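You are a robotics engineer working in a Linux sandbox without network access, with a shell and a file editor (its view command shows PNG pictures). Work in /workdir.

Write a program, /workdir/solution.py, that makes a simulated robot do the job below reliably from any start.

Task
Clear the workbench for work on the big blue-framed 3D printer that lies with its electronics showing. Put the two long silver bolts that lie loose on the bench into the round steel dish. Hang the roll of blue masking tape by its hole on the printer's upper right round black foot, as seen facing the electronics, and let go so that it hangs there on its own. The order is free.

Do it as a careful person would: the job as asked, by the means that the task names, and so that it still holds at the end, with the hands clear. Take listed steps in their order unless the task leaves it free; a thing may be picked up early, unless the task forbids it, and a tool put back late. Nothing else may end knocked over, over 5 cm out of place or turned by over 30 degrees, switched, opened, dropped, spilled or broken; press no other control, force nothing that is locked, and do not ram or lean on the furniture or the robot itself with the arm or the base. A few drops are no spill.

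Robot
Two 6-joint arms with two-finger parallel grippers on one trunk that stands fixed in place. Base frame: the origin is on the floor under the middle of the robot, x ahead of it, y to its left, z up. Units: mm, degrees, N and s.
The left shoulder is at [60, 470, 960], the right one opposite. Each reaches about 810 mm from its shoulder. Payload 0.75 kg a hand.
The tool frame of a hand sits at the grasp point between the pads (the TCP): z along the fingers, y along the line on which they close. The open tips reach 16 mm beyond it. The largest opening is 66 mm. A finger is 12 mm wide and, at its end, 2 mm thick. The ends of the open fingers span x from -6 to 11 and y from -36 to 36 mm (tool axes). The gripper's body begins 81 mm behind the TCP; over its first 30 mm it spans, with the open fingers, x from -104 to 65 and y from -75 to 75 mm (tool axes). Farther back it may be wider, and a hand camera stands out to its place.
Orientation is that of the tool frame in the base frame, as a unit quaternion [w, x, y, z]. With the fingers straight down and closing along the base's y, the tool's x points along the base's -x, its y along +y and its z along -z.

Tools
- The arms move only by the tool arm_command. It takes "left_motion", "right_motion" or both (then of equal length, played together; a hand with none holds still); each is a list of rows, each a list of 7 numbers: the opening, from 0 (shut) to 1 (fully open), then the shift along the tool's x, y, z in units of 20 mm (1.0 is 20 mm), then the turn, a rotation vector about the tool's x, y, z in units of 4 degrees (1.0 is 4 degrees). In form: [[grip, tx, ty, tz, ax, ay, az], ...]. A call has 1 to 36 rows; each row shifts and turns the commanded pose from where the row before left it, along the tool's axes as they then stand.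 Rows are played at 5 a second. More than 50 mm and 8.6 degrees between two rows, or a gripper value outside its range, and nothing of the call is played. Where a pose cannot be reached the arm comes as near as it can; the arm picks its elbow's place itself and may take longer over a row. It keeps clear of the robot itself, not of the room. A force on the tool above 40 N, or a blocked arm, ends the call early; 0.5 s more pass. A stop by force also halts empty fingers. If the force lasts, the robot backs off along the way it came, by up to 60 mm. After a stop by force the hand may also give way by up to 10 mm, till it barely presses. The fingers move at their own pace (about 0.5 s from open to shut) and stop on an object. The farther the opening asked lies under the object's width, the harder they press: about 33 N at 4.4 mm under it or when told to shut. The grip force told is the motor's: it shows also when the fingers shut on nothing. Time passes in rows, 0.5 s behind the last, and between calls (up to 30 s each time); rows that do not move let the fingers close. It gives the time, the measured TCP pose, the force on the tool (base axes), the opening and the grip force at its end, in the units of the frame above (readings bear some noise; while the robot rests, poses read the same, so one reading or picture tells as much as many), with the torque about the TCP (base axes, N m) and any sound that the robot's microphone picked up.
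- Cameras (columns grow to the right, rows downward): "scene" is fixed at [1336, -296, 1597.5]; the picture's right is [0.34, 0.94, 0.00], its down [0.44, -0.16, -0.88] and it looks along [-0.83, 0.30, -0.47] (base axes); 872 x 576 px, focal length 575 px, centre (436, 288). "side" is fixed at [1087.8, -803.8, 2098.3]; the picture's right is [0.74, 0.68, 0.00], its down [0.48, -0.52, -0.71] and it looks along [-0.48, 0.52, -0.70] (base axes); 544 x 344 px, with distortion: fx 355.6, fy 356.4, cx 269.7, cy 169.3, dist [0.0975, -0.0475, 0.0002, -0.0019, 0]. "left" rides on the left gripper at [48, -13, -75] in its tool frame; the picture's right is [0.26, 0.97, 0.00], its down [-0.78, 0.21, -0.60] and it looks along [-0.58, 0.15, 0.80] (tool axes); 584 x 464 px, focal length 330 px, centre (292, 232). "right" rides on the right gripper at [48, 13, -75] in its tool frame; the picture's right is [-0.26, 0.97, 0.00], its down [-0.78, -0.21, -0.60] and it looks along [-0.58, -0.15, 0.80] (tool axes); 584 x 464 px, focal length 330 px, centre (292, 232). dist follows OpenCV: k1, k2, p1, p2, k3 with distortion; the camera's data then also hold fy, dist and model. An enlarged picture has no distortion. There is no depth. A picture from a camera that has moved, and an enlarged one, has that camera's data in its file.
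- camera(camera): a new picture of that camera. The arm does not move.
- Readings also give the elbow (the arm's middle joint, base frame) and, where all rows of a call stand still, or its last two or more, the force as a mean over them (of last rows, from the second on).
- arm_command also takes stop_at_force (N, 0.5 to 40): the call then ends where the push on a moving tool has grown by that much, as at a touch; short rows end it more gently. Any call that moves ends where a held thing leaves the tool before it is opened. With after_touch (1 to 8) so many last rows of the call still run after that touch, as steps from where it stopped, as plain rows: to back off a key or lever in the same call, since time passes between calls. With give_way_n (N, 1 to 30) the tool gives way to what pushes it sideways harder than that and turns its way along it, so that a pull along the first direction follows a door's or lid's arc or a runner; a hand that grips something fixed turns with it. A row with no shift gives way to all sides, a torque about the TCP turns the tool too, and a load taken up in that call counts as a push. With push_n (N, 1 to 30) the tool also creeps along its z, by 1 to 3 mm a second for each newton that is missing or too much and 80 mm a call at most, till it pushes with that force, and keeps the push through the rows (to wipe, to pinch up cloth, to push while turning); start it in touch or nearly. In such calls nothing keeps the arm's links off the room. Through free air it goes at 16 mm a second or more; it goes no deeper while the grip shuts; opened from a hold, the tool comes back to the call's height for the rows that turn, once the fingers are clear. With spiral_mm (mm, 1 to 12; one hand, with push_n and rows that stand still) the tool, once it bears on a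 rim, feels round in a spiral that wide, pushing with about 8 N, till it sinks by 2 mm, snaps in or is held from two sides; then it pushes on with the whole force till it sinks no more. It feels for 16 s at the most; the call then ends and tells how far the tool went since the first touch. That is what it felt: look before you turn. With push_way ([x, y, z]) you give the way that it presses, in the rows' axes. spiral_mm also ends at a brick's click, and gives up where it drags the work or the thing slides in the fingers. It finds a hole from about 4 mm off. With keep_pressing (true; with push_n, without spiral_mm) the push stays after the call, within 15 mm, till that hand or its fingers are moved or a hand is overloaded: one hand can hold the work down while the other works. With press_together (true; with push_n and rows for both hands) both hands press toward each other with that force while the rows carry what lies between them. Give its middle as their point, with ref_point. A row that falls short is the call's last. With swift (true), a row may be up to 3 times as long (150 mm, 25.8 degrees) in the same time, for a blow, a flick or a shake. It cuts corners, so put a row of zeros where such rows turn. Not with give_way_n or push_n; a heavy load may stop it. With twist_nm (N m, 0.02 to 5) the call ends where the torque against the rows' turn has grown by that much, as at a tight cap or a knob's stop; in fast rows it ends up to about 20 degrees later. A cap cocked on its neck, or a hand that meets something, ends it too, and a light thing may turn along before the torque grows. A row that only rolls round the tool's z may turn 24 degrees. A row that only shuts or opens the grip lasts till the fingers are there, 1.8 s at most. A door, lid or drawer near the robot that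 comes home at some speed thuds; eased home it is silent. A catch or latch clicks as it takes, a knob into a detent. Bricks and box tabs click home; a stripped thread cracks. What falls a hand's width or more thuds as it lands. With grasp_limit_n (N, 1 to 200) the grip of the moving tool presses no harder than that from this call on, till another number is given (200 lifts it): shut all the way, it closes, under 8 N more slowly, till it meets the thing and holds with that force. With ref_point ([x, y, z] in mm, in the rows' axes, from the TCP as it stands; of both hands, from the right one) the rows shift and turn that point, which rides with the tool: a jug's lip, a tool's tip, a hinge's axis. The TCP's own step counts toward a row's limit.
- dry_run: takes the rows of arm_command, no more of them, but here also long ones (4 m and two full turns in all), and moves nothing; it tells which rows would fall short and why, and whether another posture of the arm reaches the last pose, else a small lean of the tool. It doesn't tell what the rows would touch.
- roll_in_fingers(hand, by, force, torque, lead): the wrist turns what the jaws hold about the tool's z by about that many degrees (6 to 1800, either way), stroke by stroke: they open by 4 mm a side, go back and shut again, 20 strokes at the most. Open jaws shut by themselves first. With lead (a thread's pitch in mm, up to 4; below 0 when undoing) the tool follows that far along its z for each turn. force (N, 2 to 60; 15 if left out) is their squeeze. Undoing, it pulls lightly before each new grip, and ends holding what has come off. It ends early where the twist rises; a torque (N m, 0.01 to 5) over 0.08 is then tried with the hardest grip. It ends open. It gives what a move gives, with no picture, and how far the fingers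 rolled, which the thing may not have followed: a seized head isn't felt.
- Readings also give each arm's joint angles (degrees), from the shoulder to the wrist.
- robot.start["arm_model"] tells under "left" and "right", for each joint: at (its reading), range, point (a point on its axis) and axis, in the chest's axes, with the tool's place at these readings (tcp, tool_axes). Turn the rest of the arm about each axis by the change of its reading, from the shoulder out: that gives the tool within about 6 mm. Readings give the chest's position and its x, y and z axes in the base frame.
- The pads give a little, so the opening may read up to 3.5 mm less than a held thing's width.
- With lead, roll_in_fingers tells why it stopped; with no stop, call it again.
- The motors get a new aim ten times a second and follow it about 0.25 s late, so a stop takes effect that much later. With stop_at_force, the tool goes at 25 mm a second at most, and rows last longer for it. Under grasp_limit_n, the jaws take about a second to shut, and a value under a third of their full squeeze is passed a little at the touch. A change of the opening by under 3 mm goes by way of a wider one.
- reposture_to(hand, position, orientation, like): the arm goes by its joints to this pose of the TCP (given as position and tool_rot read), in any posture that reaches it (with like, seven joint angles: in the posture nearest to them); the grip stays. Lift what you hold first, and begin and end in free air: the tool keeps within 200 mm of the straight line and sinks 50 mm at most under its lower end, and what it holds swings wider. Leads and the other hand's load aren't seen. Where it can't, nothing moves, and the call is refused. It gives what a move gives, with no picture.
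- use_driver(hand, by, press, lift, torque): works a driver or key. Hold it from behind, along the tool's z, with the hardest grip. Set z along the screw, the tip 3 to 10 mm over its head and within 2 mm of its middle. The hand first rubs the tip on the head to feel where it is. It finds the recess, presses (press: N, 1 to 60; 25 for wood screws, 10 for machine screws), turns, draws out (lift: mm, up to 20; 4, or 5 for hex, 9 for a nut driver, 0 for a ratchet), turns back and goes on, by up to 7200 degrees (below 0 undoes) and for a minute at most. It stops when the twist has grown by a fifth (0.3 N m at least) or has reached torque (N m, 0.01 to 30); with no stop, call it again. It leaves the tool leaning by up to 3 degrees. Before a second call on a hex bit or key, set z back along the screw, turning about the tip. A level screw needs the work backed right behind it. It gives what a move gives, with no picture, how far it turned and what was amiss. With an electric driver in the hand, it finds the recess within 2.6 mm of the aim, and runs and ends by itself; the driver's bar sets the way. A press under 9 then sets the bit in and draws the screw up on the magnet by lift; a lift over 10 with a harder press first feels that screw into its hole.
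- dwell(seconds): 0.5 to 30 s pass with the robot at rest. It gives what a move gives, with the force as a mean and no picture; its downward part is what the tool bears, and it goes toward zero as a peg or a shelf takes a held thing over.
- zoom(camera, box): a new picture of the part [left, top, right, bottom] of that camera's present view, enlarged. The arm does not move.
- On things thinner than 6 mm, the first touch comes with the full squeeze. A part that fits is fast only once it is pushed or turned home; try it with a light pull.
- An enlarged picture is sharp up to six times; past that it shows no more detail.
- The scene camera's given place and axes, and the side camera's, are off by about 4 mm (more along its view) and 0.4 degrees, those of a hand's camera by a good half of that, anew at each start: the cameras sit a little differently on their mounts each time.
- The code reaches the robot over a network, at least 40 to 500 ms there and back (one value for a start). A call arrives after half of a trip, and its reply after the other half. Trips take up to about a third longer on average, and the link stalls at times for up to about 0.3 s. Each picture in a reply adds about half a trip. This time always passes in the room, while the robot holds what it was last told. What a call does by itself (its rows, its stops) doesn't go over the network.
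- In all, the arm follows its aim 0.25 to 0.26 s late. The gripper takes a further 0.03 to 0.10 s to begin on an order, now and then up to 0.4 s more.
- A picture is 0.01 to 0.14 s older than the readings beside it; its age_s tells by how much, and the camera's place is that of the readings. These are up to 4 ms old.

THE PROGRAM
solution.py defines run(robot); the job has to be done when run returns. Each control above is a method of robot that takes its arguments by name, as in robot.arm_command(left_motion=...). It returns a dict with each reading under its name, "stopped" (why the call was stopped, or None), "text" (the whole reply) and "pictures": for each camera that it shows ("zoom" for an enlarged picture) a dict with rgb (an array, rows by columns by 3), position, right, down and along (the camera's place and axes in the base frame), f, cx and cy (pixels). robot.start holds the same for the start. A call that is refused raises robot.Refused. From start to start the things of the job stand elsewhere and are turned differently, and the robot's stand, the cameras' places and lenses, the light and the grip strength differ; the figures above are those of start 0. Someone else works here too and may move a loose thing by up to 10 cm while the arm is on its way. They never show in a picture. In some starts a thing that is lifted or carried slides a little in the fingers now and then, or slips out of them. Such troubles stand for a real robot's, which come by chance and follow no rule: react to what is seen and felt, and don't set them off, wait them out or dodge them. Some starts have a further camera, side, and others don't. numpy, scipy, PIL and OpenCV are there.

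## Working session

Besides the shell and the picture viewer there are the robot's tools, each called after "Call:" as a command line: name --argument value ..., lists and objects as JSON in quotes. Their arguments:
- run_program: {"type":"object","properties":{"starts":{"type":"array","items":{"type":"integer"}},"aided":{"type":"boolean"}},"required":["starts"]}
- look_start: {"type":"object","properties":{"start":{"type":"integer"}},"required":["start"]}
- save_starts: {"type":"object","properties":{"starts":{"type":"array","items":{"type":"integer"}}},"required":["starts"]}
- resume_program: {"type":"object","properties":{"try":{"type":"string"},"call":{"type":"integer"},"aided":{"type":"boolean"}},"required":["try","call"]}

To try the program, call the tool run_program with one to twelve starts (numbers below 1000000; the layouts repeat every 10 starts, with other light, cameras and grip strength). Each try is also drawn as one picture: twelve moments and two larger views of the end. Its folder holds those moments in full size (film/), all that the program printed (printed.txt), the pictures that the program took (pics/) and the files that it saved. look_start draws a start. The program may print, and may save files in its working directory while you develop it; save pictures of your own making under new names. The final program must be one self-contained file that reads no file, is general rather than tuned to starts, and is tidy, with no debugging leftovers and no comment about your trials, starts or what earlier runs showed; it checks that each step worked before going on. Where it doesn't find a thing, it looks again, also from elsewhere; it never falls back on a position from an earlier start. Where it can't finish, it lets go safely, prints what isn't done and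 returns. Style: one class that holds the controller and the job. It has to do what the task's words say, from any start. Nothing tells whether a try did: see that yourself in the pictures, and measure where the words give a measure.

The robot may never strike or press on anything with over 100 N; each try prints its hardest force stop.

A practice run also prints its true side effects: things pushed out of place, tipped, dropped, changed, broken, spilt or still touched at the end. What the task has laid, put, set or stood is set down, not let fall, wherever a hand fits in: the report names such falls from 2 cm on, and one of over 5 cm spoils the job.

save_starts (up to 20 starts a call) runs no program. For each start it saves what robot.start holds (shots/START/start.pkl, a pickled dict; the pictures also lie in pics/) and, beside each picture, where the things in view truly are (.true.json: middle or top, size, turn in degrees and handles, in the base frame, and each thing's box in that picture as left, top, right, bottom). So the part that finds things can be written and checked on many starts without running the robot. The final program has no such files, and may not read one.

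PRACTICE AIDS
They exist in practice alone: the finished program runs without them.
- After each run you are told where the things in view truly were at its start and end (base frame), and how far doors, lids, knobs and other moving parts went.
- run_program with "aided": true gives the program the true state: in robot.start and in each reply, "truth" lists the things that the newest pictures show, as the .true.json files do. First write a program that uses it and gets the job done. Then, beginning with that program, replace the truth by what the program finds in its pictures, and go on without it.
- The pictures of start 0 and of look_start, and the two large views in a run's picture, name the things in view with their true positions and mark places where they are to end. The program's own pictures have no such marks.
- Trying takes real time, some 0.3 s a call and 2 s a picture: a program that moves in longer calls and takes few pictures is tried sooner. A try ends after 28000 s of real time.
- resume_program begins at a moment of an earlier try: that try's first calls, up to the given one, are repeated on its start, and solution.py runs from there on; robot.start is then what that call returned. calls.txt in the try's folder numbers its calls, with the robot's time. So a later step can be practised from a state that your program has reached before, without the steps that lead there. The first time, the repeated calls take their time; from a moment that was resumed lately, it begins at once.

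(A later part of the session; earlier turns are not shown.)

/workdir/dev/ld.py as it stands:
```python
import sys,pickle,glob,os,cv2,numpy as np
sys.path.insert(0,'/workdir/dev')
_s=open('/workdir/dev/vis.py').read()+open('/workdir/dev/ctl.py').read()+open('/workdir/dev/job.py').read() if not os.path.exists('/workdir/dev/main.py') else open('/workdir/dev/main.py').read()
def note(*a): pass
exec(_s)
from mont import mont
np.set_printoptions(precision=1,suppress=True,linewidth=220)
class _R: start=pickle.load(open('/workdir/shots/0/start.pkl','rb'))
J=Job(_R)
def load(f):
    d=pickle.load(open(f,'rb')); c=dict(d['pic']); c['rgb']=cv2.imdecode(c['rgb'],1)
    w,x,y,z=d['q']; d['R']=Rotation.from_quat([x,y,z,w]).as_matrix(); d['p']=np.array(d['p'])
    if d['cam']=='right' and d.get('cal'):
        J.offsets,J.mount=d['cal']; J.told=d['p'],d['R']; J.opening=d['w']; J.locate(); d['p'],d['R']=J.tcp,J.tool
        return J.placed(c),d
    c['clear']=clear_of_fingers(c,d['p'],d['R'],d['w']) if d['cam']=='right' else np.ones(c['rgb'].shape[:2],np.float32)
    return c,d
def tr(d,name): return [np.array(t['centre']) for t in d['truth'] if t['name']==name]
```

View /workdir/runs/018_start1001/film.png

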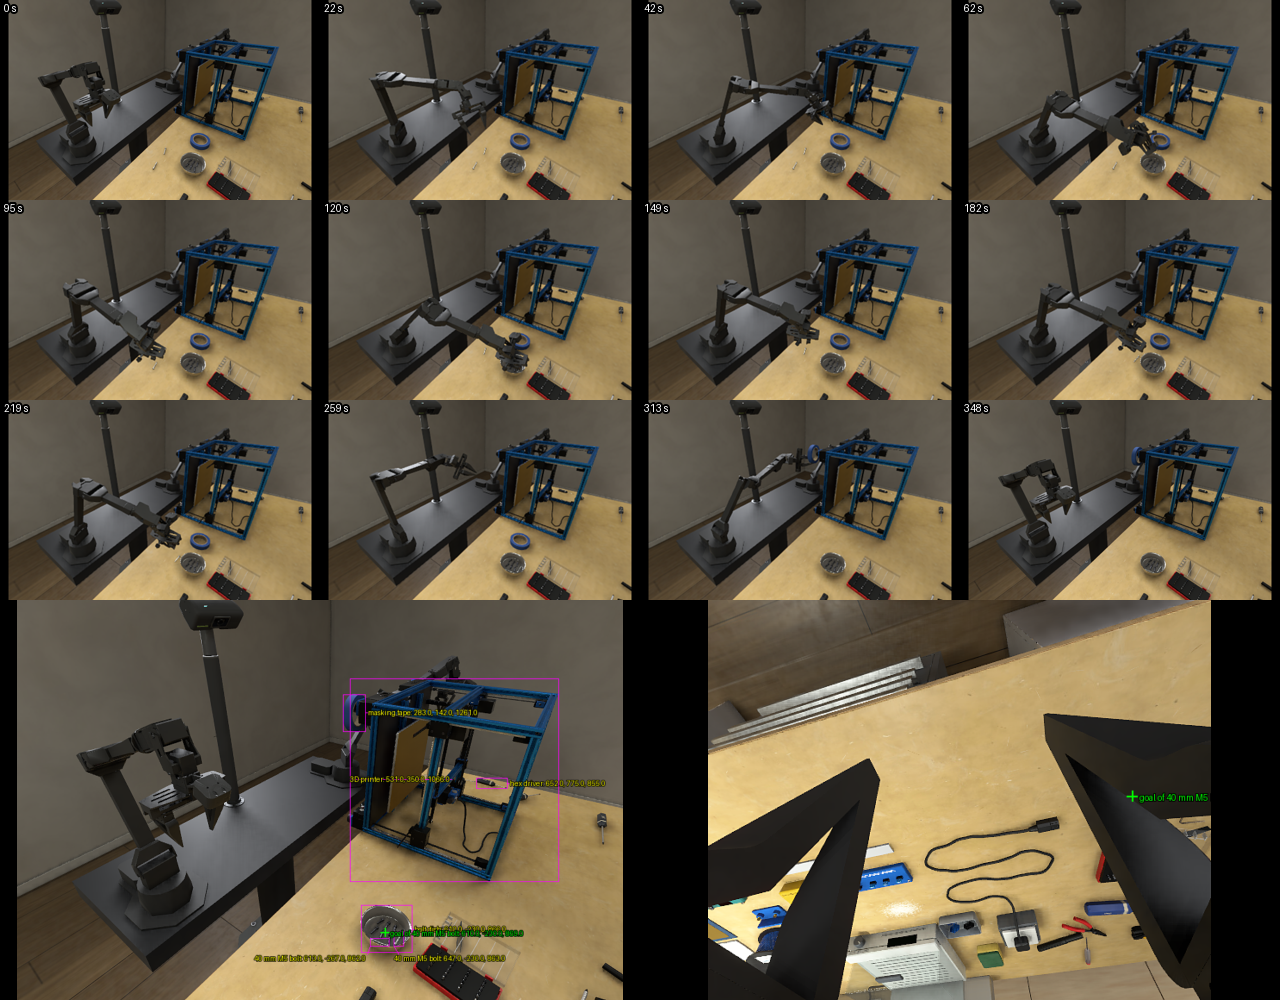

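```bash
cd /workdir/runs; ls 018_start1001; for s in 1001 1006 1002 1005; do echo == $s; grep -n -i -B3 -A3 'stopped\|thud' 018_start$s/calls.txt | cut -c1-260; done; head -5 018_start1001/calls.txt | cut -c1-300
```

```text
calls.txt
film
film.png
pics
printed.txt
solution.py
== 1001
== 1006
== 1002
== 1005
1 1.9 s arm_command
2 2.3 s zoom
3 4.7 s arm_command
4 5.0 s zoom
5 5.5 s zoom
```

```bash
cd /workdir/runs; for s in 1001 1006 1002 1005; do echo == $s; ls 018_start$s/pics | grep png | tr '\n' ' '; echo; cat 018_start$s/calls.txt | awk '{printf "%s:%s:%s ", $1,$2,substr($4,1,3)}'; echo; done; cat ../dev/t20.py
```

```text
== 1001
000_left.png 000_right.png 000_scene.png 000_side.png 002_zoom.png 004_zoom.png 006_zoom.png 007_zoom.png 008_zoom.png 009_zoom.png 010_zoom.png 013_zoom.png 014_zoom.png 015_zoom.png 016_zoom.png 017_zoom.png 018_zoom.png 023_right.png 026_right.png 029_right.png 033_right.png 036_right.png 039_right.png 041_right.png 044_right.png 045_right.png 046_zoom.png 049_zoom.png 050_zoom.png 051_zoom.png 052_zoom.png 053_zoom.png 054_zoom.png 057_right.png 059_right.png 066_right.png 074_right.png 075_right.png 076_zoom.png 078_zoom.png 079_zoom.png 081_zoom.png 082_zoom.png 083_zoom.png 084_zoom.png 087_right.png 089_right.png 093_right.png 094_right.png 095_zoom.png 098_zoom.png 099_zoom.png 100_zoom.png 101_zoom.png 102_zoom.png 103_zoom.png 106_right.png 108_right.png 114_right.png 115_right.png 116_zoom.png 119_zoom.png 120_zoom.png 121_zoom.png 122_zoom.png 123_zoom.png 124_zoom.png 127_right.png 129_right.png 135_right.png 142_right.png 143_right.png 144_zoom.png 148_right.png 149_zoom.png 151_right.png 152_zoom.png 154_right.png 155_zoom.png 159_right.png 161_right.png 163_right.png 167_right.png 170_right.png 173_right.png 175_right.png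 178_right.png 184_right.png 187_right.png 188_right.png 189_zoom.png 
1:1.9:arm 2:2.3:zoo 3:4.7:arm 4:5.0:zoo 5:5.5:zoo 6:6.1:zoo 7:6.7:zoo 8:7.2:zoo 9:7.8:zoo 10:10.2:arm 11:10.6:zoo 12:11.1:zoo 13:11.6:zoo 14:12.2:zoo 15:12.7:zoo 16:13.3:zoo 17:21.7:arm 18:28.3:arm 19:28.8:cam 20:35.8:arm 21:36.2:cam 22:42.1:arm 23:42.4:cam 24:50.7:arm 25:52.4:arm 26:52.7:cam 27:55.8:arm 28:56.1:cam 29:62.4:arm 30:62.8:cam 31:66.8:arm 32:67.1:cam 33:75.0:arm 34:75.4:cam 35:76.1:cam 36:76.6:zoo 37:81.2:arm 38:81.6:zoo 39:82.1:zoo 40:82.7:zoo 41:83.2:zoo 42:83.7:zoo 43:84.2:zoo 44:95.3:arm 45:95.7:cam 46:99.8:arm 47:100.1:cam 48:104.1:arm 49:105.8:arm 50:108.7:arm 51:112.6:arm 52:113.1:cam 53:115.7:arm 54:118.4:arm 55:120.0:arm 56:123.1:arm 57:127.3:arm 58:127.7:cam 59:128.2:cam 60:128.7:zoo 61:133.4:arm 62:133.8:zoo 63:134.3:zoo 64:134.9:zoo 65:135.4:zoo 66:136.0:zoo 67:136.5:zoo 68:148.6:arm 69:149.0:cam 70:153.2:arm 71:153.6:cam 72:157.0:arm 73:162.1:arm 74:162.4:cam 75:163.1:cam 76:163.6:zoo 77:168.3:arm 78:168.7:zoo 79:169.3:zoo 80:169.9:zoo 81:170.4:zoo 82:170.9:zoo 83:171.5:zoo 84:181.9:arm 85:182.3:cam 86:186.3:arm 87:186.7:cam 88:190.4:arm 89:192.2:arm 90:194.8:arm 91:198.9:arm 92:199.2:cam 93:199.8:cam 94:200.3:zoo 95:204.9:arm 96:205.2:zoo 97:205.9:zoo 98:206.4:zoo 99:206.9:zoo 100:207.5:zoo 101:208.0:zoo 102:218.8:arm 103:219.2:cam 104:223.2:arm 105:223.6:cam 106:227.3:arm 107:229.0:arm 108:231.8:arm 109:237.6:arm 110:238.0:cam 111:240.6:arm 112:243.3:arm 113:245.1:arm 114:248.1:arm 115:251.0:arm 116:251.4:cam 117:252.0:cam 118:252.5:zoo 119:259.4:arm 120:262.6:arm 121:263.0:cam 122:263.5:zoo 123:266.6:arm 124:266.9:cam 125:267.5:zoo 126:270.4:arm 127:270.8:cam 128:271.2:zoo 129:279.6:arm 130:282.7:arm 131:283.2:cam 132:286.4:arm 133:286.8:cam 134:289.3:arm 135:289.6:cam 136:291.6:arm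 137:295.6:arm 138:296.0:cam 139:304.8:arm 140:309.3:arm 141:309.8:cam 142:312.9:arm 143:313.3:cam 144:316.5:arm 145:316.9:cam 146:319.9:arm 147:321.8:arm 148:322.2:cam 149:324.6:arm 150:326.2:arm 151:329.5:arm 152:332.4:dwe 153:332.8:cam 154:341.0:arm 155:342.1:arm 156:342.6:cam 157:343.1:cam 158:343.7:zoo 159:348.3:arm 
== 1006
000_left.png 000_right.png 000_scene.png 000_side.png 002_zoom.png 005_zoom.png 006_zoom.png 007_zoom.png 008_zoom.png 009_zoom.png 010_zoom.png 013_zoom.png 014_zoom.png 015_zoom.png 016_zoom.png 017_zoom.png 018_zoom.png 023_right.png 026_right.png 029_right.png 033_right.png 036_right.png 039_right.png 042_right.png 045_right.png 046_right.png 047_zoom.png 050_zoom.png 051_zoom.png 052_zoom.png 053_zoom.png 054_zoom.png 055_zoom.png 058_right.png 060_right.png 067_right.png 075_right.png 076_right.png 077_zoom.png 079_zoom.png 081_zoom.png 082_zoom.png 083_zoom.png 084_zoom.png 085_zoom.png 088_right.png 090_right.png 098_right.png 099_right.png 100_zoom.png 102_zoom.png 103_zoom.png 104_zoom.png 105_zoom.png 107_zoom.png 108_zoom.png 111_right.png 114_right.png 120_right.png 127_right.png 129_right.png 130_zoom.png 133_right.png 135_zoom.png 137_right.png 138_zoom.png 142_right.png 145_right.png 147_right.png 151_right.png 155_right.png 157_right.png 159_right.png 162_right.png 168_right.png 172_right.png 173_right.png 174_zoom.png 
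1:2.0:arm 2:2.5:zoo 3:5.1:arm 4:5.5:zoo 5:6.2:zoo 6:6.9:zoo 7:7.6:zoo 8:8.2:zoo 9:8.9:zoo 10:11.4:arm 11:11.8:zoo 12:12.5:zoo 13:13.2:zoo 14:14.0:zoo 15:14.6:zoo 16:15.3:zoo 17:24.0:arm 18:30.5:arm 19:31.1:cam 20:37.8:arm 21:38.3:cam 22:44.3:arm 23:44.7:cam 24:53.1:arm 25:54.9:arm 26:55.3:cam 27:58.6:arm 28:59.0:cam 29:65.6:arm 30:66.1:cam 31:70.8:arm 32:71.2:cam 33:79.2:arm 34:79.6:cam 35:80.4:cam 36:81.1:zoo 37:85.9:arm 38:86.4:zoo 39:87.1:zoo 40:87.7:zoo 41:88.4:zoo 42:89.1:zoo 43:89.7:zoo 44:99.6:arm 45:100.0:cam 46:104.2:arm 47:104.6:cam 48:108.7:arm 49:110.6:arm 50:113.5:arm 51:117.3:arm 52:117.8:cam 53:120.7:arm 54:123.5:arm 55:125.7:arm 56:128.9:arm 57:133.1:arm 58:133.5:cam 59:134.4:cam 60:135.2:zoo 61:139.9:arm 62:140.4:zoo 63:141.1:zoo 64:141.8:zoo 65:142.5:zoo 66:143.2:zoo 67:143.8:zoo 68:153.4:arm 69:153.9:cam 70:158.1:arm 71:158.5:cam 72:162.7:arm 73:164.5:arm 74:167.5:arm 75:169.9:arm 76:173.3:arm 77:173.8:cam 78:174.5:cam 79:175.3:zoo 80:180.1:arm 81:180.5:zoo 82:181.2:zoo 83:181.9:zoo 84:182.5:zoo 85:183.2:zoo 86:183.9:zoo 87:192.9:arm 88:193.4:cam 89:197.8:arm 90:199.5:arm 91:200.0:cam 92:204.1:arm 93:205.9:arm 94:208.8:arm 95:213.8:arm 96:214.3:cam 97:217.1:arm 98:220.0:arm 99:222.0:arm 100:225.2:arm 101:228.2:arm 102:228.6:cam 103:229.3:cam 104:230.0:zoo 105:237.0:arm 106:240.2:arm 107:240.7:cam 108:241.4:zoo 109:244.7:arm 110:245.2:cam 111:245.9:zoo 112:254.6:arm 113:258.1:arm 114:258.5:cam 115:262.0:arm 116:263.8:arm 117:264.2:cam 118:266.9:arm 119:267.4:cam 120:269.5:arm 121:273.6:arm 122:274.1:cam 123:283.1:arm 124:287.9:arm 125:288.3:cam 126:291.8:arm 127:292.2:cam 128:295.6:arm 129:296.1:cam 130:299.6:arm 131:301.6:arm 132:302.1:cam 133:305.9:arm 134:308.1:arm 135:311.5:arm 136:314.4:dwe 137:314.8:cam 138:323.3:arm 139:324.7:arm 140:325.2:cam 141:325.9:cam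 142:326.6:zoo 143:331.3:arm 
== 1002
000_left.png 000_right.png 000_scene.png 000_side.png 002_zoom.png 004_zoom.png 005_zoom.png 006_zoom.png 007_zoom.png 008_zoom.png 009_zoom.png 012_zoom.png 013_zoom.png 014_zoom.png 015_zoom.png 016_zoom.png 017_zoom.png 021_right.png 024_right.png 029_right.png 032_right.png 035_right.png 037_right.png 040_right.png 043_right.png 044_right.png 045_zoom.png 047_zoom.png 048_zoom.png 049_zoom.png 050_zoom.png 052_zoom.png 053_zoom.png 056_right.png 058_right.png 065_right.png 073_right.png 074_right.png 075_zoom.png 077_zoom.png 078_zoom.png 079_zoom.png 080_zoom.png 081_zoom.png 082_zoom.png 085_right.png 087_right.png 095_right.png 102_right.png 103_right.png 104_zoom.png 108_right.png 109_zoom.png 111_right.png 112_zoom.png 116_right.png 118_right.png 120_right.png 124_right.png 128_right.png 130_right.png 133_right.png 136_right.png 142_right.png 146_right.png 147_right.png 148_zoom.png 
1:1.8:arm 2:1.9:zoo 3:3.9:arm 4:4.0:zoo 5:4.1:zoo 6:4.3:zoo 7:4.4:zoo 8:4.6:zoo 9:4.8:zoo 10:6.8:arm 11:6.9:zoo 12:7.0:zoo 13:7.2:zoo 14:7.4:zoo 15:7.5:zoo 16:7.7:zoo 17:15.7:arm 18:18.1:arm 19:18.2:cam 20:23.1:arm 21:23.2:cam 22:31.2:arm 23:36.6:arm 24:36.7:cam 25:44.2:arm 26:44.3:cam 27:49.2:arm 28:49.4:cam 29:51.9:arm 30:52.0:cam 31:57.1:arm 32:57.2:cam 33:64.9:arm 34:65.0:cam 35:65.3:cam 36:65.4:zoo 37:69.4:arm 38:69.5:zoo 39:69.7:zoo 40:69.9:zoo 41:70.0:zoo 42:70.2:zoo 43:70.4:zoo 44:79.0:arm 45:79.1:cam 46:82.7:arm 47:82.8:cam 48:86.2:arm 49:87.6:arm 50:90.2:arm 51:93.6:arm 52:93.7:cam 53:96.0:arm 54:98.5:arm 55:99.9:arm 56:102.7:arm 57:106.7:arm 58:106.8:cam 59:107.0:cam 60:107.2:zoo 61:111.3:arm 62:111.5:zoo 63:111.7:zoo 64:111.9:zoo 65:112.0:zoo 66:112.2:zoo 67:112.3:zoo 68:121.3:arm 69:121.4:cam 70:125.2:arm 71:125.3:cam 72:128.7:arm 73:129.6:arm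 74:131.0:arm 75:133.7:arm 76:137.9:arm 77:138.0:cam 78:140.3:arm 79:142.8:arm 80:144.2:arm 81:147.0:arm 82:149.8:arm 83:150.0:cam 84:150.2:cam 85:150.3:zoo 86:157.1:arm 87:160.1:arm 88:160.2:cam 89:160.4:zoo 90:163.1:arm 91:163.2:cam 92:163.3:zoo 93:171.4:arm 94:174.6:arm 95:174.7:cam 96:177.6:arm 97:177.9:cam 98:180.0:arm 99:180.1:cam 100:181.6:arm 101:185.4:arm 102:185.5:cam 103:194.2:arm 104:198.8:arm 105:198.9:cam 106:201.8:arm 107:201.9:cam 108:204.6:arm 109:204.7:cam 110:207.6:arm 111:209.6:arm 112:209.7:cam 113:211.5:arm 114:212.9:arm 115:215.9:arm 116:218.6:dwe 117:218.7:cam 118:226.6:arm 119:227.8:arm 120:227.9:cam 121:228.1:cam 122:228.2:zoo 123:232.3:arm 
== 1005
000_left.png 000_right.png 000_scene.png 000_side.png 002_zoom.png 004_zoom.png 005_zoom.png 006_zoom.png 007_zoom.png 008_zoom.png 009_zoom.png 012_zoom.png 013_zoom.png 014_zoom.png 015_zoom.png 016_zoom.png 017_zoom.png 022_right.png 025_right.png 028_right.png 032_right.png 034_right.png 037_right.png 039_right.png 042_right.png 043_right.png 044_zoom.png 046_zoom.png 047_zoom.png 049_zoom.png 050_zoom.png 051_zoom.png 052_zoom.png 055_right.png 057_right.png 065_right.png 073_right.png 074_right.png 075_zoom.png 077_zoom.png 078_zoom.png 079_zoom.png 080_zoom.png 081_zoom.png 083_zoom.png 086_right.png 088_right.png 095_right.png 102_right.png 103_right.png 104_zoom.png 108_right.png 109_zoom.png 111_right.png 112_zoom.png 116_right.png 118_right.png 120_right.png 124_right.png 128_right.png 130_right.png 132_right.png 136_right.png 142_right.png 144_right.png 145_right.png 146_zoom.png 
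1:1.8:arm 2:1.9:zoo 3:3.9:arm 4:4.1:zoo 5:4.3:zoo 6:4.5:zoo 7:4.7:zoo 8:4.9:zoo 9:5.1:zoo 10:7.2:arm 11:7.3:zoo 12:7.5:zoo 13:7.7:zoo 14:7.9:zoo 15:8.1:zoo 16:8.3:zoo 17:16.3:arm 18:22.6:arm 19:22.7:cam 20:28.6:arm 21:28.8:cam 22:34.1:arm 23:34.3:cam 24:42.3:arm 25:43.7:arm 26:43.8:cam 27:46.6:arm 28:46.7:cam 29:52.9:arm 30:53.0:cam 31:56.6:arm 32:56.7:cam 33:64.3:arm 34:64.4:cam 35:64.6:cam 36:64.8:zoo 37:69.0:arm 38:69.2:zoo 39:69.4:zoo 40:69.6:zoo 41:69.8:zoo 42:70.0:zoo 43:70.2:zoo 44:80.0:arm 45:80.1:cam 46:83.7:arm 47:83.8:cam 48:87.5:arm 49:88.3:arm 50:89.7:arm 51:92.4:arm 52:96.4:arm 53:96.5:cam 54:98.8:arm 55:101.3:arm 56:102.7:arm 57:105.6:arm 58:109.9:arm 59:110.0:cam 60:110.3:cam 61:110.5:zoo 62:114.8:arm 63:114.9:zoo 64:115.1:zoo 65:115.3:zoo 66:115.5:zoo 67:115.7:zoo 68:115.9:zoo 69:124.7:arm 70:124.8:cam 71:128.6:arm 72:128.8:cam 73:132.6:arm 74:134.0:arm 75:136.6:arm 76:140.5:arm 77:140.7:cam 78:143.0:arm 79:145.4:arm 80:146.9:arm 81:149.7:arm 82:152.4:arm 83:152.5:cam 84:152.7:cam 85:152.9:zoo 86:159.2:arm 87:162.3:arm 88:162.4:cam 89:162.6:zoo 90:165.4:arm 91:165.5:cam 92:165.7:zoo 93:173.7:arm 94:176.8:arm 95:176.9:cam 96:179.8:arm 97:180.0:cam 98:182.1:arm 99:182.2:cam 100:183.8:arm 101:187.5:arm 102:187.7:cam 103:196.2:arm 104:200.2:arm 105:200.4:cam 106:203.2:arm 107:203.3:cam 108:206.0:arm 109:206.1:cam 110:208.9:arm 111:210.8:arm 112:210.9:cam 113:212.9:arm 114:214.4:arm 115:217.4:arm 116:220.1:dwe 117:220.2:cam 118:227.9:arm 119:228.1:cam 120:228.3:cam 121:228.5:zoo 122:232.8:arm 
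from ld import *
import sys
ims=[]
for a in sys.argv[1:]:
    if '_' in a: run=a; continue
    c,d=load(glob.glob(f'/workdir/runs/{run}/{int(a):03d}_*.pkl')[0]); im=c['rgb'].copy()
    edge=cv2.Canny((c['clear']*255).astype(np.uint8),50,100)>0; im[edge]=(255,0,255)
    cv2.putText(im,a,(5,20),0,0.7,(255,255,0),2)
    ims.append(im)
mont([i[...,::-1] for i in ims],int(os.environ.get('C',3 if len(ims)>4 else 2)),int(os.environ.get('W',440)))
```

```bash
cd /workdir/runs; python3 - <<'PY'
import cv2, numpy as np
def m(items,out,cols=4,w=400):
    ims=[]
    for p,l in items:
        im=cv2.imread(p); h=int(w*0.8); s=min(w/im.shape[1],h/im.shape[0]); im=cv2.resize(im,None,fx=s,fy=s,interpolation=cv2.INTER_AREA)
        t=np.zeros((h,w,3),np.uint8); t[:im.shape[0],:im.shape[1]]=im; cv2.putText(t,l,(5,20),0,0.6,(0,255,255),2); ims.append(t)
    while len(ims)%cols: ims.append(np.zeros_like(ims[0]))
    cv2.imwrite(out,np.vstack([np.hstack(ims[i:i+cols]) for i in range(0,len(ims),cols)]))
m([(f'018_start1001/pics/{n}_right.png','1001 '+n) for n in '057 059 087 089 106 108 127 129'.split()]+[(f'018_start1006/pics/{n}_right.png','1006 '+n) for n in '088 090 111 114'.split()],'/workdir/pics/v1.png')
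import glob
it=[]
for s in range(1000,1010):
    z=sorted(glob.glob(f'018_start{s}/pics/*_zoom.png'))[-1]; it.append((z,str(s)))
for s in range(1000,1010):
    z=sorted(glob.glob(f'018_start{s}/pics/*_right.png'))[-3]; it.append((z,str(s)))
m(it,'/workdir/pics/v2.png',5,320)
PY
```

```text
(no output)
```

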